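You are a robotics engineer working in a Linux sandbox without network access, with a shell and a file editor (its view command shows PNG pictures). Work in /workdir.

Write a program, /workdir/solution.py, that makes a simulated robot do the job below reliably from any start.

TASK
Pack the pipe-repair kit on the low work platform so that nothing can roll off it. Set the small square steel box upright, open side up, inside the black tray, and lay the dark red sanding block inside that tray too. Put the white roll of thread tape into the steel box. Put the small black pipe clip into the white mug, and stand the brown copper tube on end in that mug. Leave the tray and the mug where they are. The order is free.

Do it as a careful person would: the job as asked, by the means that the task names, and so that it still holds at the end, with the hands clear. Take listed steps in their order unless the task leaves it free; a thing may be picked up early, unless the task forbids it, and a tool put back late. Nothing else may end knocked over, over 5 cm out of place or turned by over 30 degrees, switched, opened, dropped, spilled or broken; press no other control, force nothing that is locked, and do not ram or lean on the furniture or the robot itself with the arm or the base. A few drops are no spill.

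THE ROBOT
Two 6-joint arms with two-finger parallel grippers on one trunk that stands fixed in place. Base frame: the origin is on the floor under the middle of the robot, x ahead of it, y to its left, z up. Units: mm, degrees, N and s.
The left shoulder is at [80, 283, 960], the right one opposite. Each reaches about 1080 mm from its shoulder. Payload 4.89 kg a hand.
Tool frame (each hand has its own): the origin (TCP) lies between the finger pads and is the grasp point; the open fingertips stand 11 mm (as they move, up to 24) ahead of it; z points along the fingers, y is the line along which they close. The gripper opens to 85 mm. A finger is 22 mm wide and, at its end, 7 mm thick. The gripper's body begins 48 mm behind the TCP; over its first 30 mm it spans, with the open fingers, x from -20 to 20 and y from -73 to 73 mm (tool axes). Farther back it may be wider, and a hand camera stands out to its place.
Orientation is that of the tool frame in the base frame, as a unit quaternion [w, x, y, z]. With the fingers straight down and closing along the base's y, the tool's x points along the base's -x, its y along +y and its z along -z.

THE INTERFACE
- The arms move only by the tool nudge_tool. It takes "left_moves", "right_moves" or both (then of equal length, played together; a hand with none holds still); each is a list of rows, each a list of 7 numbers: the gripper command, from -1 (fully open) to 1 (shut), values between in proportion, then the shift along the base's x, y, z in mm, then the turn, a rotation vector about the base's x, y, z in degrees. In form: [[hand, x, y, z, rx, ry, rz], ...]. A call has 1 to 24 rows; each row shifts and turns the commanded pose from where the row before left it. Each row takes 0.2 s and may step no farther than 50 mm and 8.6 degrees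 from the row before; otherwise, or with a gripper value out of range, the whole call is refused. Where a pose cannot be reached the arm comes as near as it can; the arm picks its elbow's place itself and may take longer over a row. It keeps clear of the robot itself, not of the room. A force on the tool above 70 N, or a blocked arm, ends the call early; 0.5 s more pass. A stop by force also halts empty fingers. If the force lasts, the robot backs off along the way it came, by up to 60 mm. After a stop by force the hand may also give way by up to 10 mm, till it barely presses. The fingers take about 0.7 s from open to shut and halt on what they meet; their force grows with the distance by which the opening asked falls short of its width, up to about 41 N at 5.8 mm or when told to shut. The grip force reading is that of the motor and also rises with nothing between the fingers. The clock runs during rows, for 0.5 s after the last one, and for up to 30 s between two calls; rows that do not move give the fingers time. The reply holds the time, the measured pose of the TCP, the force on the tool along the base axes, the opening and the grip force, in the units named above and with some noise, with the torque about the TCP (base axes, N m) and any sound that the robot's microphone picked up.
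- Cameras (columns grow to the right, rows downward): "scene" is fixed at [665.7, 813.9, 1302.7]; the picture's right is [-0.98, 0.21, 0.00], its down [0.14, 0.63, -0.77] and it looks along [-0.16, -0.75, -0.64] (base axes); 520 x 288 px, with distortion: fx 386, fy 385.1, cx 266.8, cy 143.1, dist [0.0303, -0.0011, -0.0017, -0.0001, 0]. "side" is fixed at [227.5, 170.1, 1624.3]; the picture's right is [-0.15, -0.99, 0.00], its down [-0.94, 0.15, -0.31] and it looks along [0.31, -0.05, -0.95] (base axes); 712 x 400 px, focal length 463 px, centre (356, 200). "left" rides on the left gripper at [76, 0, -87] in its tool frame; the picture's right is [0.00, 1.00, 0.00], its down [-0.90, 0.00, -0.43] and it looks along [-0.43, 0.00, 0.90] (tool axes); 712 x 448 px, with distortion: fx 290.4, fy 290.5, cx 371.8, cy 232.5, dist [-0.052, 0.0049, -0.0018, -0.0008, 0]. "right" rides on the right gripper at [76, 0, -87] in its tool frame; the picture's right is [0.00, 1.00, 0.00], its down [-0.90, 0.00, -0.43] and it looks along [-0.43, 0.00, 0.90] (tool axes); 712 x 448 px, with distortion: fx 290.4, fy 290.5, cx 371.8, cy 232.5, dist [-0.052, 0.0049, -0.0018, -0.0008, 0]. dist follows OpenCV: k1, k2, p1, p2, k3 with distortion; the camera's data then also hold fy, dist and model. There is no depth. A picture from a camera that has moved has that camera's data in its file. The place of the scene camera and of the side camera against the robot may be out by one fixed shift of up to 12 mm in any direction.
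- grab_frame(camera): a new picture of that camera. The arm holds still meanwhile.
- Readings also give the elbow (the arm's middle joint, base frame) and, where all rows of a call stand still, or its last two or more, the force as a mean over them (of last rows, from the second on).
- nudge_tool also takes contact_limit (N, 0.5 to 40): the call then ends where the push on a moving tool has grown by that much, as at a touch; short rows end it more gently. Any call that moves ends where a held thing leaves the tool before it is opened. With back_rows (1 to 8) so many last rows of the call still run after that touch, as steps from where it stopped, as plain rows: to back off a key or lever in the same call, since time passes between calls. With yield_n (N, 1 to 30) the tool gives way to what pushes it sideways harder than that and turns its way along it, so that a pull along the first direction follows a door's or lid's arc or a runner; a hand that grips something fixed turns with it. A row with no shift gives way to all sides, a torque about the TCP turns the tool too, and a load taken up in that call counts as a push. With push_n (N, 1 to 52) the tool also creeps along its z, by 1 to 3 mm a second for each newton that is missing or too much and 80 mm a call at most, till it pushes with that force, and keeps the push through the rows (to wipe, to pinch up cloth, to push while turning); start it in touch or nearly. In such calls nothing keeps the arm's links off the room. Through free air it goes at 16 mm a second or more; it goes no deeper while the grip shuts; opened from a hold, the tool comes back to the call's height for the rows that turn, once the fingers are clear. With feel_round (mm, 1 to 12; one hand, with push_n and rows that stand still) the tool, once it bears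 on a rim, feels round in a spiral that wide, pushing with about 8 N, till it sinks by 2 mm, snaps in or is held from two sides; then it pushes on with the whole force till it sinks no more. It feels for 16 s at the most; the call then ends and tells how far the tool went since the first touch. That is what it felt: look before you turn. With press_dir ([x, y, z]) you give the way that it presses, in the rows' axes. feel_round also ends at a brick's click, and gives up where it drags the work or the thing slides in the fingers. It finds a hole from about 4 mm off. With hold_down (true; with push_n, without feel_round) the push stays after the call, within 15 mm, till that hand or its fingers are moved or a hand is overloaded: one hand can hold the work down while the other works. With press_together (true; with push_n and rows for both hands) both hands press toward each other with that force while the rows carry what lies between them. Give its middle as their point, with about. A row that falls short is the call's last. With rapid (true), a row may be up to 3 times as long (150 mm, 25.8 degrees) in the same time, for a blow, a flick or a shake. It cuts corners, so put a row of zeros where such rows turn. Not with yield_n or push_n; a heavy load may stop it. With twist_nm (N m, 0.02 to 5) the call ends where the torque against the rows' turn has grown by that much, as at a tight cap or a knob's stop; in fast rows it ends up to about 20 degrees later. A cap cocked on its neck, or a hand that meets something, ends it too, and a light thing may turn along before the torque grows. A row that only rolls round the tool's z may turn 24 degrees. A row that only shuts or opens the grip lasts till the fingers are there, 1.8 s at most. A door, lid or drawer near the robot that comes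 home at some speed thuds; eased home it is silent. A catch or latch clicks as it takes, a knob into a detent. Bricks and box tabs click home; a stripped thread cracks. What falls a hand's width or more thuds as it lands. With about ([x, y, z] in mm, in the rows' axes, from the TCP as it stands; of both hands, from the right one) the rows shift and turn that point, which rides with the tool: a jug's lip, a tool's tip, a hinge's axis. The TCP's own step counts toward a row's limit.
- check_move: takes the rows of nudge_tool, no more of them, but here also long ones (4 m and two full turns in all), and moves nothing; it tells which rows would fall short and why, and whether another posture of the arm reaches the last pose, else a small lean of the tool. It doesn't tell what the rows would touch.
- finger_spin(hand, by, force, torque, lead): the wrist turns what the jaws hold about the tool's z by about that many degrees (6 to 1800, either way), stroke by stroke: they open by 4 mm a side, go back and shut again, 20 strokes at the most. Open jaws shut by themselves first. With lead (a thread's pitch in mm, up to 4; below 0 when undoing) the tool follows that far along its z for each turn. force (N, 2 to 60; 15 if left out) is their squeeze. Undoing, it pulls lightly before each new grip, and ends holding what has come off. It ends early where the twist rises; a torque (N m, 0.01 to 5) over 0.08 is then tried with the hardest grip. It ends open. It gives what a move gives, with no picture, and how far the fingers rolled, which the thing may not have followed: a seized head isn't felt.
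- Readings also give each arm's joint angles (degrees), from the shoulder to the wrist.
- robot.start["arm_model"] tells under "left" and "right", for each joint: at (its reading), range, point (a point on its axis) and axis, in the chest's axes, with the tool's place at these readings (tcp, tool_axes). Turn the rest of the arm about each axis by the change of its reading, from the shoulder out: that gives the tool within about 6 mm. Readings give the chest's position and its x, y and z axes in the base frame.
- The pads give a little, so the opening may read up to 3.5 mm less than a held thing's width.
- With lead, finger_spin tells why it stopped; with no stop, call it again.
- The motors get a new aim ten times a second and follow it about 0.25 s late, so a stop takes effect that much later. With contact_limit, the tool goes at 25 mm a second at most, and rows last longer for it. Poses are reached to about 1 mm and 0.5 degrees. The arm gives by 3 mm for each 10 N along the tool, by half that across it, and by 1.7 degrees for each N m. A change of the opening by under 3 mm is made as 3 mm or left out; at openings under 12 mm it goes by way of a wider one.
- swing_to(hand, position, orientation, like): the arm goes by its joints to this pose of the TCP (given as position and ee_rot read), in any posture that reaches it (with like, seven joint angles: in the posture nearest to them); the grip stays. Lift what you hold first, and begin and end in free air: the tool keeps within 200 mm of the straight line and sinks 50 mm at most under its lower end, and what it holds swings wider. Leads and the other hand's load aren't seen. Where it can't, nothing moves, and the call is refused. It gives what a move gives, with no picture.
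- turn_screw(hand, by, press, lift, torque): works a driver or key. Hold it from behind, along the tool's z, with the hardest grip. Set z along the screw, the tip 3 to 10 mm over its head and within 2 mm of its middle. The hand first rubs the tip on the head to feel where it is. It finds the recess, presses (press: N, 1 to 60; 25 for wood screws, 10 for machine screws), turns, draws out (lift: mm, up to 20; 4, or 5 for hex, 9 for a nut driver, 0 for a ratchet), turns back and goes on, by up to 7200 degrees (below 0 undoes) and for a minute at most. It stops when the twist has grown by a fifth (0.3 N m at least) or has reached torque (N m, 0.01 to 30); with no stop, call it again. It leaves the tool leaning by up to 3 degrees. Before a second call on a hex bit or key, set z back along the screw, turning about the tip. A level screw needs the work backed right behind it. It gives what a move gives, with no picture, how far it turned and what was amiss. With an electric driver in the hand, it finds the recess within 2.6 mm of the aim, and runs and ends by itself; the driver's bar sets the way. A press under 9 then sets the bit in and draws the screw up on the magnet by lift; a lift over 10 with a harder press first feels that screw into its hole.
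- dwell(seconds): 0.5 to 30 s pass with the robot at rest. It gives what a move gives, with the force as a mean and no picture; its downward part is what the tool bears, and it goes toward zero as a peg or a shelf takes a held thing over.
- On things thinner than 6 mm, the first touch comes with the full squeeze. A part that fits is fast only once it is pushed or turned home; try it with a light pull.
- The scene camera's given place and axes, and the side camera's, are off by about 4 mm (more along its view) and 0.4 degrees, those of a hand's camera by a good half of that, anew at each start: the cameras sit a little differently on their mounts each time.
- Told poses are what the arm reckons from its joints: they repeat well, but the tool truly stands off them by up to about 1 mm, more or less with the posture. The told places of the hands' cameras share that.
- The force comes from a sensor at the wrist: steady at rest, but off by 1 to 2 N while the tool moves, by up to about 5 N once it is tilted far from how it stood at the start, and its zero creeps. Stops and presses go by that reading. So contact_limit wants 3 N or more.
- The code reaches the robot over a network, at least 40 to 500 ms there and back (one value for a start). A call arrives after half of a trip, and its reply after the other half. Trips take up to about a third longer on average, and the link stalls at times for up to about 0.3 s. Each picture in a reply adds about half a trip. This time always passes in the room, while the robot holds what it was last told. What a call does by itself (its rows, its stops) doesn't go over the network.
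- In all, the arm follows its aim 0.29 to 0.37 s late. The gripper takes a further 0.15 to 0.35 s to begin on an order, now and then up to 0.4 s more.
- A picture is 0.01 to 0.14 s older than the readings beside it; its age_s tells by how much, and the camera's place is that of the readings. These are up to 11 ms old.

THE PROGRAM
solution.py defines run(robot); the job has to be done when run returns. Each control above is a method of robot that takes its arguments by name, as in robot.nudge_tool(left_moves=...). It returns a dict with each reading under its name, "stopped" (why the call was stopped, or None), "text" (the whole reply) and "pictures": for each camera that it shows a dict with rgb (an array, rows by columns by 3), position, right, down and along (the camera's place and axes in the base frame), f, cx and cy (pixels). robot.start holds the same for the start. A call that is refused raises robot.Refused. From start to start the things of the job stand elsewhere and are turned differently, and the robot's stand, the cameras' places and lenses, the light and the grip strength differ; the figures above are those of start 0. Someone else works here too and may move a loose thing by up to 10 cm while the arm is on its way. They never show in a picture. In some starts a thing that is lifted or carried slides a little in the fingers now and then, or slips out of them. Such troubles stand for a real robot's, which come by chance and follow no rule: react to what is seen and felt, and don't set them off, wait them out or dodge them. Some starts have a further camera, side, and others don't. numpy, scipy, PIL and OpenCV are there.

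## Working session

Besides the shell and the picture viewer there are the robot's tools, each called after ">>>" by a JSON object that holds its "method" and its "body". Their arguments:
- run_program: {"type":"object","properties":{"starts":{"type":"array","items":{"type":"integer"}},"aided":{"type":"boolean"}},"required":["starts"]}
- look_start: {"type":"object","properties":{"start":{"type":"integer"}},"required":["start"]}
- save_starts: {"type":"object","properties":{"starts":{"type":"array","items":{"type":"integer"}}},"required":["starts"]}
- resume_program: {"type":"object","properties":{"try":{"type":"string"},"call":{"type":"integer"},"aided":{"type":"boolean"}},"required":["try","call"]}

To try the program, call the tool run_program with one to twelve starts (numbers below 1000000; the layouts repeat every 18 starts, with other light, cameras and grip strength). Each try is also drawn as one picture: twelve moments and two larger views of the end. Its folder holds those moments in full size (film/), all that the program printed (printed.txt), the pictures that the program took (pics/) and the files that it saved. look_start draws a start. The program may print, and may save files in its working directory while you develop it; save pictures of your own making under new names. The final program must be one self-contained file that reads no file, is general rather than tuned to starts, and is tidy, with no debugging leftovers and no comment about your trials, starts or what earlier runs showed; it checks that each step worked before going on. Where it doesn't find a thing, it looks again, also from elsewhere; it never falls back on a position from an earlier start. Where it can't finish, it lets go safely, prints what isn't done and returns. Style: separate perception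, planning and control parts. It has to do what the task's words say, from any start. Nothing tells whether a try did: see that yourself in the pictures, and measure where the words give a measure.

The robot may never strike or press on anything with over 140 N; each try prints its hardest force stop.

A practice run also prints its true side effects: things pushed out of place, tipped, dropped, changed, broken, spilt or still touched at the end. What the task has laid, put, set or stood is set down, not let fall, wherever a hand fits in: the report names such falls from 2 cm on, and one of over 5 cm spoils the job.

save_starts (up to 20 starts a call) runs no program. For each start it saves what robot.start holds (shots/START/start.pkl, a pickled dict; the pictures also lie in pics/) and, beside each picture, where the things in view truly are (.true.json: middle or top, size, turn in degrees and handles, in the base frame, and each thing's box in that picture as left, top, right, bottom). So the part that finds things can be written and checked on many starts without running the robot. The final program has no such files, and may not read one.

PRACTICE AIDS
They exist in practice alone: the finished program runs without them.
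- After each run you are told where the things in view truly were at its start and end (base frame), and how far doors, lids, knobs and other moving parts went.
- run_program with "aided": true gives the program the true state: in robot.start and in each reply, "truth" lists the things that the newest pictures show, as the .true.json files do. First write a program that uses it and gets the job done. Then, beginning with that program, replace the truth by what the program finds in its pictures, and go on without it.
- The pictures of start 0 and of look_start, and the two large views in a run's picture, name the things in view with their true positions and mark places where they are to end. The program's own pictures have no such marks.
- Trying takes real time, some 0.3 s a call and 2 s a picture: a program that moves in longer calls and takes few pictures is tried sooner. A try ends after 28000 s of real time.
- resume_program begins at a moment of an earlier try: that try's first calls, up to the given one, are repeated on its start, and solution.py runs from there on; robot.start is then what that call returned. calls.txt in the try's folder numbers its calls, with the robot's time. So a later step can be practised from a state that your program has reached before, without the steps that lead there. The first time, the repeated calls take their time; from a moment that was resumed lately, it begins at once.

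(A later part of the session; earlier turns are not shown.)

```bash
cd /workdir; cat src/b_perc.py
```

```text
# ======================================================================================
# Perception: pictures
# ======================================================================================

OPPONENTS = np.float32([[1 / 3, 1, 0], [1 / 3, -1, 1], [1 / 3, 0, -1]])    # light, red and yellow from RGB
CONTRAST = np.float32([1, 1.5, 1.5])


def blur(image, sigma):
    return cv2.GaussianBlur(image, (0, 0), sigma)


def ramp(values, low, high):
    return np.clip((values - low) / (high - low), 0, 1)


def slopes(image):
    return cv2.Sobel(image, cv2.CV_32F, 1, 0, scale=1 / 8), cv2.Sobel(image, cv2.CV_32F, 0, 1, scale=1 / 8)


def sample(image, pixels, how=cv2.INTER_LINEAR):
    """The image's values at a two-dimensional array of (column, row) places; zero outside it."""
    pixels = np.clip(pixels, -9, 9999).astype(np.float32)
    return cv2.remap(image, pixels, None, how)


def thin_edges(tones, faint):
    """Edges one pixel wide, each as the cosine and sine of twice its normal's angle."""
    gx, gy = (np.atleast_3d(g) for g in slopes(tones))
    cos, sin = (gx * gx - gy * gy).sum(-1), 2 * (gx * gy).sum(-1)
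    power = np.hypot(cos, sin) + 1e-9
    angle = np.arctan2(sin, cos) / 2
    normal = np.dstack([np.cos(angle), np.sin(angle)])
    places = np.dstack(np.meshgrid(np.arange(power.shape[1]), np.arange(power.shape[0])))
    step = normal / np.abs(normal).max(-1, keepdims=True)
    crest = (power >= sample(power, places + step)) & (power > sample(power, places - step))
    weight = crest * np.linalg.norm(step, axis=-1) / (power + faint ** 2)
    return np.dstack([cos * weight, sin * weight]).astype(np.float32)


def likeness(name, tones):
    """How much each pixel looks like a thing, from its tones against those of the platform."""
    light, red, yellow = np.moveaxis(tones, -1, 0)
    warm = red + yellow
    if name == "block":
        return ramp(red - yellow, 0.15, 0.5)
    if name == "tube":
        return ramp(warm, 0.1, 0.5) * ramp(-light, 0.2, 0.9) * ramp(yellow - red, -0.5, -0.3)
    if name == "tape":
        return ramp(-yellow, 0.04, 0.17) * ramp(light, -0.7, 0.0)
    if name == "box":
        return ramp(-warm, 0.0, 0.18) * ramp(light, -1.5, -0.9) * ramp(-light, -0.3, 0.1)
    if name == "mug":
        return ramp(-warm, -0.15, 0.1) * ramp(light, -1.2, 0.0)
    if name == "clip":
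        return ramp(-light, 0.35, 1.1) * ramp(-warm, -0.32, -0.05)
    return ramp(-light, 0.3, 1.0) * ramp(-warm, -0.4, -0.1)


class View:
    """One picture of a hand's camera, with the parts masked that the hand itself hides."""

    def __init__(self, picture, tool, gap, mount, load=None):
        self.tool, self.gap = tool, gap
        self.axes = np.array([picture["right"], picture["down"], picture["along"]], float)
        self.eye = np.array(picture["position"], float) + tool[:3, :3] @ mount
        self.focal = np.array([picture["f"], picture.get("fy", picture["f"])])
        self.centre = np.array([picture["cx"], picture["cy"]])
        self.distortion = np.array(picture.get("dist", np.zeros(5)), float)
        rgb = blur(picture["rgb"].astype(np.float32), 0.8) + 8
        self.light = rgb.mean(-1)
        self.tones = np.log(rgb) @ OPPONENTS
        self.edges = thin_edges(rgb @ OPPONENTS * CONTRAST, 0.035 * blur(self.light, 2.0))
        self.white = None
        self.beside_fingers = self._free_of(finger_parts(gap))
        self.beside_load = self.beside_fingers * self._free_of([load_corners(load)] if load else [])
        self.load = load
        self._fields = {}

    def _free_of(self, parts):
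        free = np.ones(self.tones.shape[:2], np.uint8)
        for corners in parts:
            pixels = self.project(apply(self.tool, corners))
            pixels = pixels[pixels[:, 0] > -999]
            if len(pixels) > 2:
                cv2.fillConvexPoly(free, cv2.convexHull(pixels.astype(np.int32)), 0)
        return cv2.erode(free, np.ones((9, 9), np.uint8), borderValue=0).astype(np.float32)

    def free(self, name=None):
        """Where the named thing can be seen."""
        return self.beside_fingers if self.load and self.load.name == name else self.beside_load

    def project(self, points):
        """The pixels of points; those far outside the field of view come out at -9999."""
        local = (points - self.eye) @ self.axes.T
        depth = np.maximum(local[..., 2], 1e-3)
        x, y = local[..., 0] / depth, local[..., 1] / depth
        r2 = np.minimum(x * x + y * y, 9.0)
        k1, k2, p1, p2, k3 = self.distortion
        gain = 1 + r2 * (k1 + r2 * (k2 + r2 * k3))
        bent = np.stack([x * gain + 2 * p1 * x * y + p2 * (r2 + 2 * x * x),
                         y * gain + 2 * p2 * x * y + p1 * (r2 + 2 * y * y)], -1)
        return np.where((r2 < 6.0)[..., None], bent * self.focal + self.centre, -9999.0)

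    def balance(self, platform, fallback):
        """Take the lit platform's tones as the measure for all others."""
        pixels = self.project(platform.grid(8.0, -15.0))
        seen = sample(self.tones, pixels)[sample(self.beside_load, pixels) > 0.99]
        self.white = fallback
        if len(seen) > 150 or fallback is None:
            seen = seen if len(seen) > 20 else self.tones[self.beside_load > 0]
            low, high = np.percentile(seen[:, 0], [60, 92])
            self.white = np.median(seen[(seen[:, 0] >= low) & (seen[:, 0] <= high)], axis=0)
        return self.white

    def likeness(self, name):
        if name not in self._fields:
            self._fields[name] = likeness(name, self.tones - self.white).astype(np.float32)
        return self._fields[name]

    def field(self, name, sigma):
        """Edges and slopes of a thing's likeness, blurred, and scaled to one on a clean outline."""
        if (name, sigma) not in self._fields:
            layers = np.dstack([self.edges, *slopes(self.likeness(name))]) * self.free(name)[..., None]
            self._fields[name, sigma] = blur(layers, sigma) * np.float32(2.5 * sigma)
        return self._fields[name, sigma]


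def finger_parts(gap):
    """Corners of convex parts, in the tool frame, that cover the gripper as its camera sees it."""
    tip, inner = tip_reach(gap), gap / 2
    parts = [np.array([(x, y, z) for x in (-20, 22) for y in (-45, 45) for z in (-50, -60)], float)]
    for side in (-1, 1):
        pad = [(x, y, z) for x in (-11, 11) for y in (inner, inner + 8) for z in (tip, tip - 38)]
        link = [(x, y, z) for x in (-14, 15) for y, z in
                ((inner + 3, tip - 38), (inner + 14, tip - 17), (inner + 33, tip - 48), (inner + 2, tip - 55))]
        crank = [(x, y, z) for x in (-14, 20) for y, z in
                 ((inner + 2, tip - 48), (inner + 33, tip - 48), (72, -66), (10, -66))]
        parts += [np.array(part, float) * [1, side, 1] for part in (pad, link, crank)]
    return parts


def load_corners(load):
    """Corners of a box round the thing in the hand, with room for it to have slid."""
    half = SIZE[load.name] / 2 + 4
    along = np.linspace(-1, 1, 9)
    return apply(load.in_tool, np.array(list(itertools.product(along, (-1, 1), (-1, 1)))) * half)


def calibrate_mount(views):
    """The error of a camera's told place, in the tool frame, from where it shows the open fingertips."""
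    inner = views[0].gap / 2
    run = np.linspace(0, 1, 12)[:, None]
    segments = [((-11, inner, -24), (-11, inner, 4), (0, -1, 0)),
                ((-6, inner, 11), (6, inner, 11), (0, -1, 0)),
                ((FINGER_CORNER[0], inner + 1.5, FINGER_CORNER[1]), (FINGER_CORNER[0], inner + 6, FINGER_CORNER[1]), (1, 0, 0)),
                ((11, inner + FINGER_BACK, -2), (11, inner + FINGER_BACK, 5), (0, 1, 0))]
    points = np.concatenate([(a + run * np.subtract(b, a)) * [1, side, 1] for a, b, _ in segments for side in (-1, 1)])
    tangents = np.concatenate([np.tile(unit(np.subtract(b, a)) * [1, side, 1], (len(run), 1))
                               for a, b, _ in segments for side in (-1, 1)])
    outward = np.concatenate([np.tile(np.multiply(out, [1, side, 1]), (len(run), 1))
                              for _, _, out in segments for side in (-1, 1)])
    view = views[0]
    normals = image_normals(view, view.tool, points, tangents, outward)
    bright = np.mean([np.exp(v.tones[..., 0]) for v in views], axis=0).astype(np.float32)

    def score(offsets, sigma):
        field = np.dstack(slopes(blur(np.log(bright), sigma) + blur(bright, sigma) / bright.mean()))
        pixels = view.project(apply(view.tool, points - offsets[:, None, :]))
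        return (sample(field, pixels) * normals).sum(-1).mean(-1)

    return search(score, np.full(3, 3.0), (4.0, 1.0))[0]

FINGER_CORNER=(9.9,9.9); FINGER_BACK=7.5

def search(score, spread, stages, rounds=5, count=240):
    """Maximise score(offsets, stage) round zero by the cross-entropy method, from coarse stages to fine."""
    random = np.random.default_rng(0)
    best, covariance = np.zeros(len(spread)), np.diag(spread ** 2)
    for stage in stages:
        for _ in range(rounds):
            offsets = random.multivariate_normal(best, covariance, count, method="eigh")
            offsets[0] = best
            scores = score(offsets, stage)
            order = np.argsort(-scores)
            best, top = offsets[order[0]], scores[order[0]]
            deviations = offsets[order[:count // 8]] - best
            covariance = 0.8 * deviations.T @ deviations / len(deviations) + 0.05 * covariance
        covariance = covariance + np.diag(spread ** 2) / 50
    return best, float(top)


# ======================================================================================
# Perception: outlines of the things, and fitting them to pictures
# ======================================================================================

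Outline = namedtuple("Outline", "points tangents outward edge_weight border_weight")

ROUNDING = {"tray": 1.0, "mug": 0.5, "box": 0.5, "block": 1.3, "tape": 0.0, "clip": 0.0, "tube": 0.3}
CLIP_SHAPE = [(-13, -12.5), (13, -12.5), (12, 12), (10, 12), (10, -7.5), (-10, -7.5), (-10, 12), (-12, 12)]


def footprint(name):
    """The corners, anticlockwise, of the loops that bound a thing seen from above; holes run clockwise."""
    half = SIZE[name] / 2 - ROUNDING[name]
    if name == "clip":
        return [np.c_[CLIP_SHAPE, np.zeros(len(CLIP_SHAPE))]]
    if name == "tape":
        return [ring(half[0], 40), ring(TAPE_HOLE / 2, 20)[::-1]]
    if name == "mug":
        return [ring(half[0], 60)]
    return [np.array([(-1, -1, 0), (1, -1, 0), (1, 1, 0), (-1, 1, 0)]) * half]


def loop_points(corners, spacing):
    """Points, tangents and outward normals along a closed loop."""
    points, tangents = [], []
    for a, b in zip(corners, np.roll(corners, -1, axis=0)):
        count = max(int(round(np.linalg.norm(b - a) / spacing)), 1)
        points += [a + (b - a) * (i + 0.5) / count for i in range(count)]
        tangents += [unit(b - a)] * count
    return np.array(points), np.array(tangents), np.cross(tangents, UP)


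def outline(name, pose, eye):
    """The edges of a thing, in its own frame, that are seen from the eye, and which of them border it."""
    eye = apply(inverse(pose), eye[None])[0]
    half = SIZE[name] / 2 - ROUNDING[name]
    if name == "tube":
        points, tangents, walls = (np.roll(v, 1, axis=1) for v in loop_points(ring(half[1], 24), 99.0))
        axis, reach = np.array([1.0, 0.0, 0.0]), half[0]
    else:
        spacing = max(2.0, half[0] / 12)
        points, tangents, walls = map(np.concatenate, zip(*(loop_points(c, spacing) for c in footprint(name))))
        axis, reach = UP, half[2]
    parts = []
    for end in (1, -1):
        at = points + end * reach * axis
        cap_seen = end * (eye @ axis) > reach
        wall_seen = ((eye - at) * walls).sum(-1) > 0
        keep = wall_seen | cap_seen
        if name == "mug":
            keep &= end > 0
        if name == "tape" and not cap_seen:
            keep &= (points * walls).sum(-1) > 0
        border = wall_seen != cap_seen
        outward = walls + end * axis
        parts.append((at[keep], tangents[keep], outward[keep], np.full(keep.sum(), 1.0 if cap_seen else 0.7), border[keep] * 1.0))
    if name == "tube":
        lateral = eye * [0, 1, 1]
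        towards = min(half[1] / np.linalg.norm(lateral), 0.99)
        for side in (1, -1):
            normal = towards * unit(lateral) + side * np.sqrt(1 - towards ** 2) * np.cross(axis, unit(lateral))
            at = np.linspace(-0.97, 0.97, 30)[:, None] * reach * axis + half[1] * normal
            weight = np.full(30, 0.5)    # the sides tell nothing of where the tube ends
            parts.append((at, np.tile(axis, (30, 1)), np.tile(normal, (30, 1)), weight, weight))
    return Outline(*map(np.concatenate, zip(*parts)))


def image_normals(view, pose, points, tangents, outward):
    """The outward normals of edges as they lie in a picture."""
    here = view.project(apply(pose, points))
    along = unit(view.project(apply(pose, points + 0.5 * tangents)) - here)
    normals = along[:, ::-1] * [1, -1]
    away = view.project(apply(pose, points + 0.5 * outward)) - here
    return normals * np.where((normals * away).sum(-1) < 0, -1, 1)[:, None]


Match = namedtuple("Match", "pose score fill seen")
INSET = {"block": 4.0, "tube": 4.0, "tape": 3.0, "box": 6.0, "mug": 2.0, "tray": 5.0, "clip": 1.0}
COLOUR_WEIGHT = {"block": 1.5, "tube": 1.0, "tape": 0.7, "box": 0.5, "mug": 0.0, "tray": 0.7, "clip": 2.0}


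class Matcher:
    """Scores poses of a thing, all near one pose, by how well its outline lies on a picture's edges."""

    def __init__(self, name, pose, view, softness, hidden_by=None, colour=True):
        shape = outline(name, pose, view.eye)
        places = apply(pose, shape.points)
        seen = sample(view.free(name), view.project(places)[None])[0] > 0.99
        for other, other_pose in (hidden_by or {}).items():
            seen &= ~hidden(places, view.eye, other, other_pose)
        nx, ny = image_normals(view, pose, shape.points, shape.tangents, shape.outward)[seen].T
        edge, border = shape.edge_weight[seen], shape.border_weight[seen] * COLOUR_WEIGHT[name] * colour
        self.weights = np.stack([edge * (nx * nx - ny * ny), edge * 2 * nx * ny, -border * nx, -border * ny], -1)
        self.total = edge.sum() + border.sum()
        self.view, self.points, self.seen = view, shape.points[seen], seen.mean()
        self.name, self.inner = name, (shape.points - INSET[name] * shape.outward)[seen]
        scale = view.focal[0] / np.linalg.norm(pose[:3, 3] - view.eye)
        self.field = view.field(name, float(np.clip(np.round(softness * scale * 2) / 2, 1.0, 12.0)))

    def __call__(self, poses):
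        if not len(self.points):
            return np.zeros(len(poses))
        return (sample(self.field, self.view.project(apply(poses, self.points))) * self.weights).sum((1, 2))

    def fill(self, pose):
        """How much the picture looks like the thing just inside its outline, summed over the points."""
        if not len(self.points):
            return 0.0
        return sample(self.view.likeness(self.name), self.view.project(apply(pose, self.inner))[None]).sum()


def hidden(points, eye, name, pose):
    """Which points lie behind a thing, seen from the eye."""
    ray = points[:, None] + np.linspace(3, 170, 24)[:, None] * unit(eye - points)[:, None]
    return (surface_distance(name, pose, ray) < 0.5).any(1)


def fit(name, pose, views, spread, axes=np.eye(4), hidden_by=None):
    """Refine a pose. Spread gives the doubt in shift and turn along the given axes; zero holds one fixed."""
    spread = np.array(spread, float)
    pivot = shift(*pose[:3, 3] - axes[:3, 3]) @ axes
    local = inverse(pivot) @ pose
    matchers = {}

    def score(offsets, softness):
        poses = pivot @ motions(offsets) @ local
        if softness not in matchers:
            matchers[softness] = [Matcher(name, poses[0], view, softness, hidden_by) for view in views]
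        quality = sum(m(poses) for m in matchers[softness]) / max(sum(m.total for m in matchers[softness]), 1.0)
        return quality - 0.01 * ((offsets / np.maximum(spread, 1e-3)) ** 2).sum(-1)

    stages = [s for s in (6.0, 3.0) if s < spread[:3].max() * 0.8] + [1.5, 0.7]
    offset, best = search(score, spread, stages, rounds=4, count=160)
    pose, last = (pivot @ motions(offset[None]) @ local)[0], matchers[stages[-1]]
    fill = sum(m.fill(pose) for m in last) / max(sum(len(m.points) for m in last), 1)
    return Match(pose, best, float(fill), max(m.seen for m in last))


# ======================================================================================
# Perception: the platform, and searching it for things
# ======================================================================================

class Patch:
    """A level rectangle in the room."""

    def __init__(self, pose, length, width):
        self.pose, self.half = pose, np.array([length, width]) / 2

    @property
    def z(self):
        return float(self.pose[2, 3])

    def grid(self, cell, margin=0.0, above=0.0):
        x, y = np.meshgrid(*(np.arange(-h - margin, h + margin, cell) for h in self.half))
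        return apply(self.pose, np.dstack([x, y, np.full_like(x, above)]))

    def inset(self, points):
        """How far inside its edge points lie."""
        return -box_distance(apply(inverse(self.pose), np.atleast_2d(points))[:, :2], self.half)


def agreement(view_sets, points, cell):
    """How alike the textures are where one camera's pictures show these points: high where a surface is there."""
    total, pairs = 0.0, 0.0
    for views in view_sets:
        textures = []
        for view in views:
            pixels = view.project(points)
            light = sample(blur(view.tones[..., 0], cell / 3.5), pixels)
            free = cv2.erode(sample(view.free(), pixels), np.ones((5, 5), np.uint8))
            texture = (light - blur(light, 2.0)) * free
            textures.append((texture / np.sqrt(blur(texture ** 2, 3.0) + 0.03 ** 2), free))
        for (a, a_free), (b, b_free) in itertools.combinations(textures, 2):
            total, pairs = total + blur(a * b, 3.0), pairs + a_free * b_free
    return ramp(total / np.maximum(pairs, 1.0), 0.25, 0.6), np.minimum(pairs, 1.0)


def find_platform(view_sets):
    """The work platform: the level rectangle in front of the robot on which the pictures agree."""
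    room = Patch(level((680, 0, 0), 0), 1000, 1400)

    def area(z, cell):
        return agreement(view_sets, room.grid(cell, above=z), cell)[0].sum()

    z = max(np.arange(380, 760, 6.0), key=lambda z: area(z, 6.0))
    z = max(np.arange(z - 6, z + 6.1, 1.0), key=lambda z: area(z, 4.0))
    cell = 5.0
    points = room.grid(cell, above=z)
    flat, covered = agreement(view_sets, points, cell)
    votes = ((flat - 0.25) * covered).astype(np.float32)
    window = Patch(np.eye(4), 160 * cell, 160 * cell).grid(cell, cell / 2)

    def best_place(yaw):
        inside = Patch(turn(z=yaw), *PLATFORM).inset(window.reshape(-1, 3)).reshape(window.shape[:2]) > 0
        scores = cv2.filter2D(votes, -1, (inside / inside.sum()).astype(np.float32), borderType=cv2.BORDER_CONSTANT)
        return scores.max(), yaw, points[np.unravel_index(scores.argmax(), scores.shape)]

    score, yaw, centre = max((best_place(yaw) for yaw in range(0, 180, 2)), key=lambda found: found[0])
    return Patch(level(centre, yaw), *PLATFORM) if score > 0.05 else None


def templates(name, yaw, cell):
    """Kernels for a thing seen from above: its colour against its surroundings, and its top edges."""
    half = SIZE[name] / 2
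    radius = int((np.hypot(*half[:2]) + 14) / cell)
    loops = footprint("tape" if name == "tape" else "mug" if name == "mug" else name)
    inside = np.zeros((2 * radius + 1,) * 2, np.uint8)
    corners = [apply(turn(z=yaw), loop) for loop in loops]
    cv2.fillPoly(inside, [np.round((c[:, :2] / cell + radius) * 16).astype(np.int32) for c in corners], 1, shift=4)
    if name == "clip":
        inside = cv2.dilate(inside, np.ones((3, 3), np.uint8))
    away = ndimage.distance_transform_edt(1 - inside) * cell
    around = (away > 3) & (away < 12)
    colour = inside / inside.sum() - around / around.sum()
    edges = np.zeros(inside.shape + (2,))
    points, _, normals = map(np.concatenate, zip(*(loop_points(c, cell / 2) for c in corners)))
    columns, rows = np.round(points[:, :2] / cell + radius).astype(int).T
    nx, ny = normals[:, 0], normals[:, 1]
    np.add.at(edges, (rows, columns), np.stack([nx * nx - ny * ny, 2 * nx * ny], -1) / len(points))
    return np.dstack([colour * COLOUR_WEIGHT[name], edges]).astype(np.float32)


YAW_STEPS = {"tray": range(0, 180, 5), "block": range(0, 180, 10), "box": range(0, 90, 6),
             "tube": range(0, 180, 3), "clip": range(0, 360, 20), "tape": [0], "mug": [0]}


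def candidates(name, views, area, count):
    """The likeliest poses of a thing that lies on this level patch, best first."""
    cell = 1.5 if name in ("clip", "tape") else 2.0
    height = SIZE[name][2]
    points = area.grid(cell, SIZE[name][0] / 2 + 10, height / 2 if name in ("tube", "clip") else height)
    layers, cover = 0.0, 0.0
    for view in views:
        pixels = view.project(points)
        sight = unit(view.eye - points)[..., 2]
        weight = (cv2.erode(sample(view.free(), pixels), np.ones((3, 3), np.uint8)) * sight ** 4).astype(np.float32)
        edges = thin_edges(sample(view.tones, pixels) * CONTRAST, 0.05)
        layers = layers + np.dstack([sample(view.likeness(name), pixels), blur(edges, 1.2) * 3]) * weight[..., None]
        cover = cover + weight
    layers = (layers / (cover[..., None] + 0.02)).astype(np.float32)
    maps = np.array([sum(cv2.filter2D(layers[..., i], -1, kernel[..., i], borderType=cv2.BORDER_CONSTANT) for i in range(3))
                     for kernel in (templates(name, yaw, cell) for yaw in YAW_STEPS[name])])
    best = maps.max(0)
    best[area.inset(points.reshape(-1, 3)).reshape(best.shape) < 0] = -9
    found = []
    for _ in range(count):
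        row, column = np.unravel_index(best.argmax(), best.shape)
        yaw = YAW_STEPS[name][maps[:, row, column].argmax()] + heading(area.pose[:3, 0])
        found.append((level((*points[row, column, :2], area.z + height / 2), yaw), float(best[row, column])))
        cv2.circle(best, (int(column), int(row)), int(max(SIZE[name][1] / 2, 20) / cell), -9, -1)
    return found



# ======================================================================================
# Perception: what is known of the scene
# ======================================================================================

LEAST_LOOK = {"tray": 0.6, "mug": 0.5, "box": 0.6, "block": 1.2, "tape": 0.75, "clip": 0.9, "tube": 0.9}
LEAST_SCORE = {"tray": 0.33, "mug": 0.45, "box": 0.33, "block": 0.3, "tape": 0.35, "clip": 0.14, "tube": 0.27}
LEAST_FILL = {"tray": 0.4, "mug": 0.2, "box": 0.25, "block": 0.6, "tape": 0.4, "clip": 0.2, "tube": 0.15}
YAW_DOUBT = {"tray": 1.5, "mug": 0.0, "box": 4.0, "block": 4.0, "tape": 0.0, "clip": 10.0, "tube": 1.5}


def convincing(name, match):
    return match.seen > 0.2 and match.score > LEAST_SCORE[name] and match.fill > LEAST_FILL[name]


class Scene:
    """The platform and the poses of the things, as last seen."""

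    def __init__(self):
        self.platform = None
        self.things = {}

    def others(self, name):
        return {other: pose for other, pose in self.things.items() if other != name}

    def around(self, name, reach):
        """The patch of platform round a thing."""
        return Patch(level((*self.things[name][:2, 3], self.platform.z), 0), 2 * reach, 2 * reach)

    def support(self, name, point):
        """The height of what a thing would lie on at this point."""
        floors = [floor_of(holder, pose) for holder, pose in self.others(name).items() if holder in ("tray", "box")
                  and box_distance(apply(inverse(pose), point[None])[0, :2], SIZE[holder][:2] / 2) < 0]
        return max(floors, default=self.platform.z) if name not in ("tray", "mug") else self.platform.z

    def find(self, name, views, area):
        """Search an area for a thing and note its pose; tells whether it is there."""
        for pose, look in candidates(name, views, area, 4):
            pose[2, 3] = self.support(name, pose[:3, 3]) + SIZE[name][2] / 2
            if look > LEAST_LOOK[name] and self.platform.inset(pose[:3, 3])[0] > -15:
                match = fit(name, pose, views, (3, 3, 3, 0, 0, YAW_DOUBT[name]), hidden_by=self.others(name))
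                note("look", name, look)
                if convincing(name, match):
                    self.things[name] = match.pose
                    return True
        return False

    def track(self, name, views, z_doubt=0.0):
        """Refine a thing's pose; tells whether it is still about where it was."""
        doubt = (3, 3, z_doubt, 0, 0, YAW_DOUBT[name] / 2)
        match = fit(name, self.things[name], views, doubt, hidden_by=self.others(name))
        if not convincing(name, match) or distance(match.pose, self.things[name]) > 9:
            return False
        self.things[name] = match.pose
        return True

    def find_clip_in_mug(self, views):
        """Look for the clip's edges on the mug's dark floor."""
        mug = self.things["mug"]
        middle = (*mug[:2, 3], floor_of("mug", mug) + SIZE["clip"][2] / 2)
        steps = np.arange(-15.0, 15.1, 1.5)
        shifts = np.array([shift(x, y) for x in steps for y in steps if np.hypot(x, y) <= 15])
        found = []
        for yaw in range(0, 360, 8):
            poses = shifts @ level(middle, yaw)
            matchers = [Matcher("clip", level(middle, yaw), view, 0.7, colour=False) for view in views]
            scores = sum(m(poses) for m in matchers) / max(sum(m.total for m in matchers), 1.0)
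            found.append((scores.max(), poses[scores.argmax()]))
        score, pose = max(found, key=lambda pair: pair[0])
        note("clip in mug", float(score), (pose - mug)[:2, 3], heading(pose[:3, 0]))
        if score > LEAST_SCORE["clip"]:
            self.things["clip"] = pose
        return score > LEAST_SCORE["clip"]

    def find_standing_tube(self, views):
        """Look for the tube in the mug, upright or leaning on the rim."""
        mug = self.things["mug"]
        floor = np.r_[mug[:2, 3], floor_of("mug", mug)]
        leans = [turn(z=yaw) @ shift(x=-16) @ turn(y=22) for yaw in range(0, 360, 30)]
        starts = [shift(*floor) @ lean @ shift(z=SIZE["tube"][0] / 2) @ turn(y=90) for lean in [np.eye(4)] + leans]
        matches = []
        for start in starts:
            matches.append(fit("tube", start, views, (9, 9, 5, 4, 4, 0), hidden_by=self.others("tube")))
            if matches[-1].score > 1.6 * LEAST_SCORE["tube"]:
                break
        best = max(matches, key=lambda match: match.score * match.fill)
        if convincing("tube", best):
            self.things["tube"] = best.pose
        return convincing("tube", best)


def measure_load(view):
    """Where the held thing sits now: between the pads it can only slide and turn in their plane."""
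    name, in_tool = view.load
    tilt_doubt = 3.0 if name == "tube" else 6.0
    match = fit(name, view.tool @ in_tool, [view], (4, 0.3, 3, 0.3, tilt_doubt, 0.3), axes=view.tool)
    return Load(name, inverse(view.tool) @ match.pose) if convincing(name, match) else None
```

```bash
cd /workdir; cat src/c_arm.py; cat src/d_plan.py
```

```text
# ======================================================================================
# Planning: what the arms can reach and what is in their way
# ======================================================================================

ArmState = namedtuple("ArmState", "spare roll links")
Load = namedtuple("Load", "name in_tool")


class Arm:
    """Closed-form kinematics of one arm in its elbow-up posture."""

    ROLL_LIMIT = 168.0
    SIDE_TILT_LIMIT = 62.0     # keeps the wrist away from its singular posture
    TRUNK_FRONT = 240.0        # the wrist stays ahead of this, clear of the trunk

    def __init__(self, model, chest):
        point = np.array(model["point"]) + chest
        tcp, tool_z = np.array(model["tcp"]) + chest, np.array(model["tool_axes"][2])
        across = np.array(model["axis"][1])

        def length(a, b):
            return np.linalg.norm(np.cross(b - a, across))

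        self.shoulder = point[0]
        self.upper, self.fore = length(point[1], point[3]), length(point[3], point[4])
        self.tool = (tcp - point[5]) @ tool_z
        wrist = tcp - self.tool * tool_z
        self.side = (wrist - self.shoulder) @ across
        self.knuckle = length(point[4], wrist)

    def solve(self, poses):
        """For each pose: the spare reach (negative where a limit is passed), the wrist's roll
        and points on the lower links."""
        y, z = poses[:, :3, 1], poses[:, :3, 2]
        wrist = poses[:, :3, 3] - self.tool * z
        rel = wrist - self.shoulder
        radius = np.maximum(np.hypot(rel[:, 0], rel[:, 1]), abs(self.side) + 1)
        azimuth = np.arctan2(rel[:, 1], rel[:, 0]) - np.arcsin(self.side / radius)
        across = np.stack([-np.sin(azimuth), np.cos(azimuth), 0 * azimuth], -1)
        knuckle_axis = unit(np.cross(z, across))
        knuckle = wrist - self.knuckle * knuckle_axis
        fore_end = knuckle - self.side * across
        span = fore_end - self.shoulder
        stretch = np.linalg.norm(span, axis=-1)
        zero = np.cross(knuckle_axis, z)
        roll = np.degrees(np.arctan2((np.cross(zero, y) * z).sum(-1), (zero * y).sum(-1)))
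        side_tilt = np.degrees(np.arcsin(np.clip((z * across).sum(-1), -1, 1)))
        links = np.stack([wrist, knuckle, (knuckle + fore_end) / 2, fore_end,
                          fore_end - 100 * unit(span)], 1)
        spare = np.min([self.upper + self.fore - 8 - stretch, stretch - 260,
                        links[:, :4, 0].min(1) - self.TRUNK_FRONT,
                        2 * (self.ROLL_LIMIT - np.abs(roll)),
                        2 * (self.SIDE_TILT_LIMIT - np.abs(side_tilt))], axis=0)
        return ArmState(spare, roll, links)

    def line(self, start, goal, fractions):
        """Poses on the straight way to a goal; the tool rolls the way round that its wrist allows."""
        z0, z1 = start[:3, 2], goal[:3, 2]
        swing = unit(np.cross(z0, z1)) * angle_between(z0, z1)
        rest = inverse(turn(*swing) @ start) @ goal
        twist = heading(rest[:3, 0])
        rolls = self.solve(np.array([start, goal])).roll
        twist += 360 * round((rolls[1] - rolls[0] - twist) / 360)
        t = np.asarray(fractions, float)[:, None]
        poses = motions(t * np.r_[0, 0, 0, swing]) @ start @ motions(t * np.r_[0, 0, 0, 0, 0, twist])
        poses[:, :3, 3] = start[:3, 3] + t * (goal[:3, 3] - start[:3, 3])
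        return poses

    def extent(self, start, goal):
        """The length of that way and the angle turned on it."""
        poses = self.line(start, goal, np.linspace(0, 1, 5))
        angle = sum(np.linalg.norm(rotation_between(a, b)) for a, b in zip(poses, poses[1:]))
        return distance(start, goal), angle

    def sweep(self, waypoints):
        """Closely spaced poses along a path."""
        parts = []
        for start, goal in zip(waypoints, waypoints[1:]):
            length, angle = self.extent(start, goal)
            parts.append(self.line(start, goal, np.linspace(0, 1, 2 + int(max(length / 15, angle / 6)))))
        return np.concatenate(parts)


def hand_spheres(gap):
    """The gripper with its camera as spheres (x, y, z, radius) in the tool frame."""
    tip, inner = tip_reach(gap), gap / 2
    outer = inner + PAD_THICKNESS
    profile = [(inner, tip), ((inner + outer) / 2, tip), (outer, tip), (inner, tip - 10), (outer, tip - 10), (outer + 1, tip - 20),
               (inner + 18, tip - 32), (inner + 27, tip - 43), (inner + 32, tip - 52)]
    spheres = [(x, side * y, z, 0.0) for y, z in profile for side in (-1, 1)
               for x in np.linspace(-0.5, 0.5, 5) * PAD_WIDTH]
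    spheres += [(0, y, -66, 22) for y in (-52, -26, 0, 26, 52)]
    spheres += [(0, side * (inner + 14), -42, 18) for side in (-1, 1)]
    spheres += [(0, 0, z, 45) for z in (-110, -150, -190)]
    spheres += [(52, 0, -105, 25), (80, -10, -100, 30), (80, 10, -100, 30)]
    return np.array(spheres, float)


def load_spheres(load):
    """The thing in the hand as spheres in the tool frame."""
    half = SIZE[load.name] / 2
    if load.name == "tube":
        radius = half[1]
        points = np.linspace(radius - half[0], half[0] - radius, 16)[:, None] * [1.0, 0.0, 0.0]
    else:
        radius = 0.0
        rim = ring(half[0], 16) if load.name == "tape" else frame_points(half[0], half[1], 6)
        points = np.concatenate([rim + z * UP for z in (-half[2], half[2])] + [[-half[2] * UP]])
    return np.c_[apply(load.in_tool, points), np.full(len(points), radius)]


def ring(radius, count):
    angles = np.linspace(0, 2 * np.pi, count, endpoint=False)
    return radius * np.stack([np.cos(angles), np.sin(angles), 0 * angles], -1)


def frame_points(half_x, half_y, per_side):
    t = np.linspace(-1, 1, per_side)
    return np.array([p for s in t for e in (-1, 1) for p in ((s * half_x, e * half_y, 0), (e * half_x, s * half_y, 0))])


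def cylinder_distance(radial, axial, radius, half_length):
    return box_distance(np.stack([radial, axial], -1), np.array([radius, half_length]))


def box_distance(points, half):
    beyond = np.abs(points) - half
    return np.linalg.norm(np.maximum(beyond, 0), axis=-1) + np.minimum(beyond.max(-1), 0)


def surface_distance(name, pose, points):
    """Signed distance from points to a thing. Containers are hollow, and the mug may have its handle anywhere."""
    p = (points - pose[:3, 3]) @ pose[:3, :3]
    half = SIZE[name] / 2
    radial = np.hypot(p[..., 0], p[..., 1])
    if name == "tube":
        return cylinder_distance(np.hypot(p[..., 1], p[..., 2]), p[..., 0], half[1], half[0])
    if name == "tape":
        return cylinder_distance(radial, p[..., 2], half[0], half[2])
    if name == "mug":
        solid = np.minimum(cylinder_distance(radial, p[..., 2], half[0], half[2]),
                           cylinder_distance(radial, p[..., 2] + 4, MUG_HANDLE_REACH, half[2] - 8))
        hollow = np.interp(p[..., 2], (-half[2], half[2]), MUG_BORE) - radial
        return np.where(hollow > 0, np.hypot(hollow, np.maximum(p[..., 2] - half[2], 0)), solid)
    if name in ("tray", "box"):
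        hollow = box_distance(p[..., :2], half[:2] - WALL)
        return np.maximum(box_distance(p, half), -hollow)
    return box_distance(p, half)


def clearance(arm, poses, gap, things, load=None):
    """For each tool pose, the least distance from hand, wrist and load to the given things."""
    spheres = hand_spheres(gap)
    if load:
        spheres = np.concatenate([spheres, load_spheres(load)])
    links = arm.solve(poses).links
    centres = np.concatenate([apply(poses, spheres[:, :3]), links], 1)
    radii = np.r_[spheres[:, 3], np.full(links.shape[1], 60.0)]
    least = np.full(len(poses), 999.0)
    for name, pose in things.items():
        least = np.minimum(least, (surface_distance(name, pose, centres) - radii).min(1))
    return least


def lowest_point(arm, poses, gap, load=None):
    """For each tool pose, the height of the lowest point of hand, wrist and load."""
    spheres = hand_spheres(gap)
    if load:
        spheres = np.concatenate([spheres, load_spheres(load)])
    hand = (apply(poses, spheres[:, :3])[..., 2] - spheres[:, 3]).min(1)
    return np.minimum(hand, arm.solve(poses).links[..., 2].min(1) - 60.0)


def at_height(pose, z):
    return shift(z=max(z - pose[2, 3], 0.0)) @ pose


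def plan_route(arm, start, goal, gap, things, ground, load=None):
    """The lowest path up, across and down that stays in reach and clear of the things."""
    margin = 12.0
    low = max(start[2, 3], goal[2, 3])
    for rise, pull in itertools.product(range(-1, 18), (0.0, 50.0, 120.0)):
        a, b = (start, goal) if rise < 0 else (at_height(start, low + 20 * rise), at_height(goal, low + 20 * rise))
        across = [a, b]
        if pull:
            middle = arm.line(a, b, [0.5])[0]
            across.insert(1, shift(*pull * unit((arm.shoulder - middle[:3, 3]) * [1, 1, 0])) @ middle)
        path = [start] + across + [goal]
        if arm.solve(arm.sweep(path)).spare.min() < min(arm.solve(start[None]).spare[0] - 2, -2):
            continue
        poses = arm.sweep(across)
        if (clearance(arm, poses, gap, things, load).min() > margin
                and lowest_point(arm, poses, gap, load).min() > ground + margin):
            return path[1:]
    return None


# ======================================================================================
# Planning: where to look from, how to take a thing and where to set it down
# ======================================================================================

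Grasp = namedtuple("Grasp", "in_thing width opening cost")      # in_thing: the tool's pose in the thing's frame
Placement = namedtuple("Placement", "tool hover away cost")
Plan = namedtuple("Plan", "hand name destination grasp placement cost")

LIFT = 50.0             # how far above a grasp the hand comes in and leaves
LEAST_ROOM = 2.0        # between the hand and anything that it is not to touch
LEAST_SPARE = 3.0
RELEASE = {"box": 8.0, "block": 6.0, "tape": 8.0, "clip": 4.0, "tube": 24.0}    # how far the jaws open to let go
VIEWING = {"tray": (290.0, 110.0), "tube": (260.0, 110.0), "mug": (160.0, 44.0), "clip": (160.0, 70.0)}


def shortfall(value, wanted):
    return np.maximum(wanted - value, 0.0)


def plan_views(arm, name, target, like, things, ground, load=None):
    """Two tool poses, side by side, that show a target point from above, turned as little as may be from like."""
    height, baseline = VIEWING.get(name, (190.0, 80.0))
    middles, costs = [], []
    for yaw, lean, ahead, extra in itertools.product(range(0, 360, 15), (0, -15, -30, 15), (0.2, 0.4), (0, 45, 100)):
        depth = height + extra
        middle = level(target, yaw) @ turn(y=lean) @ FINGERS_DOWN @ shift(ahead * depth - CAMERA[0], 0, -CAMERA[2] - depth)
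        middles.append(middle)
        costs.append(0.3 * abs(lean) + 30 * ahead + 0.2 * extra + 0.08 * np.linalg.norm(rotation_between(middle, like)))
    pairs = np.array(middles)[:, None] @ np.array([shift(y=-baseline / 2), shift(y=baseline / 2)])
    poses = pairs.reshape(-1, 4, 4)
    good = ((arm.solve(poses).spare > LEAST_SPARE) & (lowest_point(arm, poses, FULL_GAP, load) > ground + 15)
            & (clearance(arm, poses, FULL_GAP, things, load) > 20)).reshape(-1, 2).all(1)
    if not good.any():
        return None
    return sorted(pairs[good][np.argmin(np.array(costs)[good])], key=lambda pose: distance(pose, like))


def grasp_shapes(name):
    """Ways to hold a thing: the tool's pose in its frame, the width between the pads, and a cost."""
    half = SIZE[name] / 2

    def tool(yaw, along, above_bottom, lean, width, flip=0):
        height = above_bottom - half[2] + PAD_WIDTH / 2 * abs(np.sin(np.radians(lean)))
        return (turn(z=yaw) @ shift(along, 0, height) @ turn(y=lean) @ FINGERS_DOWN
                @ turn(z=flip) @ shift(z=-tip_reach(width)))

    if name == "tube":      # the fingers slant towards the end that is to be the foot
        for yaw, along, slant, flip in itertools.product((0, 180), (15, 30, 50), (0, 12, 25, 35, 45), (0, 180)):
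            camera_at_foot = not flip
            if camera_at_foot or slant <= 25:     # else the camera would look along the tube
                cost = 0.2 * along + (0.1 * (45 - slant) if camera_at_foot else 0.1 * slant)
                yield tool(yaw, -along, 4.0, -slant, SIZE[name][1], flip), SIZE[name][1], cost
        return
    yaws = {"block": (0, 180), "tape": range(0, 360, 15)}.get(name, (0, 90, 180, 270))
    alongs = {"block": (0, -14, 14, -28, 28), "box": (0, -14, 14)}.get(name, (0,))
    for yaw, along, lean in itertools.product(yaws, alongs, (0, -10, 10, -20, 20, -30, 30)):
        width = SIZE[name][0 if yaw % 180 else 1]
        slant = PAD_WIDTH / 2 * abs(np.sin(np.radians(lean)))
        above_bottom = {"tape": max(7.5 - slant, 3.0), "clip": 3.5}.get(name, 6.0)
        yield tool(yaw, along, above_bottom, lean, width), width, 0.3 * abs(along) + 0.35 * abs(lean)


def plan_grasps(arm, name, things):
    """The grasps of a thing that are in reach and clear of the others, best first."""
    others = {other: pose for other, pose in things.items() if other != name}
    ground = things[name][2, 3] - half_height(name, things[name])
    shapes = list(grasp_shapes(name))
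    grasps = []
    for width, margin in itertools.product({shape[1] for shape in shapes}, (7.0, 3.5)):
        in_thing, _, costs = map(np.array, zip(*(shape for shape in shapes if shape[1] == width)))
        opening = min(width + 2 * margin, FULL_GAP)
        tools = things[name] @ in_thing
        state = arm.solve(tools)
        spare = np.minimum(state.spare, arm.solve(shift(z=LIFT) @ tools).spare)
        room = np.minimum(clearance(arm, tools, opening, others), clearance(arm, tools, width, others))
        good = ((spare > LEAST_SPARE) & (room > LEAST_ROOM) & (lowest_point(arm, tools, width) > ground + LEAST_ROOM)
                & (clearance(arm, tools, opening, {name: things[name]}) > LEAST_ROOM))
        costs = costs + (7.0 - margin) * 1.5 + 1.5 * shortfall(room, 10) + 0.2 * shortfall(spare, 25) + 0.02 * np.abs(state.roll)
        grasps += [Grasp(pose, width, opening, cost) for pose, cost in zip(in_thing[good], costs[good])]
    return sorted(grasps, key=lambda grasp: grasp.cost)


def load_of(name, grasp):
    """The thing as it will sit in the hand. A tube's x axis is made to point to its foot, away from the fingers."""
    in_tool = inverse(grasp.in_thing)
    if name == "tube" and in_tool[:3, 3] @ in_tool[:3, 0] < 0:
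        in_tool = in_tool @ turn(z=180)
    return Load(name, in_tool)


def free_poses(name, poses, things, room):
    """Which of these poses of a thing keep that much room to all other things."""
    spheres = load_spheres(Load(name, np.eye(4)))
    least = np.full(len(poses), 999.0)
    for other, pose in things.items():
        if other != name:
            least = np.minimum(least, (surface_distance(other, pose, apply(poses, spheres[:, :3])) - spheres[:, 3]).min(1))
    return least > room


def tray_places(load, things):
    """The box goes to one end of the tray, by choice that near the tape; the block lies across the other end."""
    name, tray = load.name, things["tray"]
    z = FLOOR["tray"] + (SIZE[name][2] - SIZE["tray"][2]) / 2
    alongs, yaws = ((50,), (0, 90, 180, 270)) if name == "box" else ((34, 39, 44, 50), (90, 270))
    options = list(itertools.product((-1, 1), alongs, (0, -10, 10), yaws))
    poses = np.array([tray @ level((end * along, across, z), yaw) for end, along, across, yaw in options])
    nearness = np.linalg.norm(poses[:, :3, 3] - things.get("tape", tray)[:3, 3], axis=1)
    nearness = (nearness - nearness.mean()) * (0.06 if name == "box" else -0.06)
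    costs = nearness - nearness.min() + [0.1 * abs(across) for _, _, across, _ in options]
    free = free_poses(name, poses, things, 5.0)
    return poses[free] @ inverse(load.in_tool), costs[free]


def box_places(load, things, gap):
    """The tape goes down the middle of the box, between its lugs, till the fingertips are just above the rim."""
    box = things["box"]
    z = floor_of("box", box) + SIZE["tape"][2] / 2
    tools = np.array([level((*box[:2, 3], z), yaw) for yaw in range(0, 360, 15)]) @ inverse(load.in_tool)
    tips = apply(tools[0], hand_spheres(gap)[:, :3])[:, 2].min()
    return shift(z=shortfall(tips, top_of("box", box) + 1.5)) @ tools, np.zeros(len(tools))


def clip_places(load, things):
    """The clip goes as deep into the mug as the fingers do, and to one side, to leave the tube room to stand."""
    rim = np.r_[things["mug"][:2, 3], top_of("mug", things["mug"])]
    tools, costs = [], []
    for yaw, lean, depth in itertools.product(range(0, 360, 20), (-18, 18), range(14, 50, 3)):
        tool = level(rim, yaw) @ shift(-np.sign(lean) * 13.0, 0, -depth) @ turn(y=lean) @ FINGERS_DOWN
        tools.append(tool @ shift(*-load.in_tool[:3, 3]))
        costs.append(1.5 * (50 - depth))
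    return np.array(tools), np.array(costs)


def tube_places(load, things):
    """The tube stands upright on the mug's floor, on the side away from the clip."""
    mug = things["mug"]
    aside = (mug - things["clip"])[:2, 3] if is_packed("clip", things) else np.zeros(2)
    middle = np.r_[mug[:2, 3] + 13.0 * unit(aside), floor_of("mug", mug) + SIZE["tube"][0] / 2]
    poses = np.array([level(middle, yaw) @ turn(y=90) for yaw in range(0, 360, 10)])
    return poses @ inverse(load.in_tool), np.zeros(len(poses))


def platform_places(load, things, platform):
    """Free places on the platform, by choice near its middle."""
    name = load.name
    points = platform.grid(30.0, -45.0, SIZE[name][2] / 2).reshape(-1, 3)
    poses = np.array([level(point, yaw) for point in points for yaw in range(0, 360, 30)])
    ends = apply(poses, np.array([[-0.3, 0, 0], [0.3, 0, 0]]) * SIZE[name])
    good = platform.inset(ends.reshape(-1, 3)).reshape(-1, 2).min(1) > 30
    poses = poses[good & free_poses(name, poses, things, 16.0)]
    costs = 0.05 * np.linalg.norm(poses[:, :3, 3] - platform.pose[:3, 3], axis=1) + 8 * ~free_poses(name, poses, things, 28.0)
    return poses @ inverse(load.in_tool), costs


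def plan_placements(arm, load, width, destination, scene, start):
    """The ways to set the held thing down at a destination, best first; start is where the tool comes from."""
    name, things = load.name, scene.others(load.name)
    if destination == "platform":
        tools, costs = platform_places(load, things, scene.platform)
    elif destination == "tray":
        tools, costs = tray_places(load, things)
    elif destination == "box":
        tools, costs = box_places(load, things, width)
        del things["box"]
    else:
        tools, costs = (clip_places if name == "clip" else tube_places)(load, things)
    if not len(tools):
        return []
    away = np.tile(UP, (len(tools), 1))
    entry = away * LIFT
    if destination == "mug" and name == "clip":
        away = -tools[:, :3, 2]
        entry = away * 65.0
    elif destination == "mug":
        away = (tools @ load.in_tool)[:, :3, 2]
        entry = entry / LIFT * (SIZE["mug"][2] + 12.0)
    hovers = tools.copy()
    hovers[:, :3, 3] += entry
    state = arm.solve(tools)
    spare = np.minimum(state.spare, arm.solve(hovers).spare)
    near = spare > LEAST_SPARE
    if not near.any():
        return []
    tools, hovers, away, costs, spare, roll = (v[near] for v in (tools, hovers, away, costs, spare, state.roll))
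    room = np.minimum(clearance(arm, tools, width + RELEASE[name], things), clearance(arm, tools, width, things))
    good = (room > LEAST_ROOM) & (lowest_point(arm, tools, width) > scene.platform.z + LEAST_ROOM)
    travel = np.linalg.norm(hovers[:, :3, 3] - start[:3, 3], axis=1)
    swing = np.degrees(np.arccos(np.clip(hovers[:, :3, 2] @ start[:3, 2], -1, 1)))
    costs = (costs + (0.0 if name == "clip" else 1.0) * shortfall(room, 10) + 0.2 * shortfall(spare, 25) + 0.01 * travel
             + 0.03 * swing + 0.03 * np.abs(roll - arm.solve(start[None]).roll[0]))
    return sorted(map(Placement, tools[good], hovers[good], away[good], costs[good]), key=lambda placement: placement.cost)


def plan_transfer(hands, name, destination, scene):
    """The best hand, grasp and placement to bring a thing to a destination, or None."""
    plans = []
    for hand in hands:
        found = 0
        for grasp in plan_grasps(hand.arm, name, scene.things):
            start = scene.things[name] @ grasp.in_thing
            placements = plan_placements(hand.arm, load_of(name, grasp), grasp.width, destination, scene, start)
            if placements:
                plans.append(Plan(hand, name, destination, grasp, placements[0], grasp.cost + placements[0].cost))
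                found += 1
            if found == 8:
                break
    return min(plans, key=lambda plan: plan.cost, default=None)


def is_packed(name, things):
    """Whether a thing is where the task wants it."""
    container = DESTINATION[name]
    if name not in things or container not in things:
        return False
    pose, holder = things[name], things[container]
    local = inverse(holder) @ pose
    if name == "tube":
        foot = min(apply(local, np.array([[-0.5, 0, 0], [0.5, 0, 0]]) * SIZE[name]), key=lambda end: end[2])
        return abs(pose[2, 0]) > 0.8 and np.hypot(*foot[:2]) < MUG_BORE[0] and foot[2] < 0
    if name == "clip":
        return np.hypot(*local[:2, 3]) < MUG_BORE[0] and local[2, 3] < SIZE["mug"][2] / 2
    corners = apply(local, np.concatenate(footprint(name)))
    inside = box_distance(corners[:, :2], SIZE[container][:2] / 2).max() < 0
    return inside and top_of(name, pose) < floor_of(container, holder) + SIZE[name][2] + 5
```

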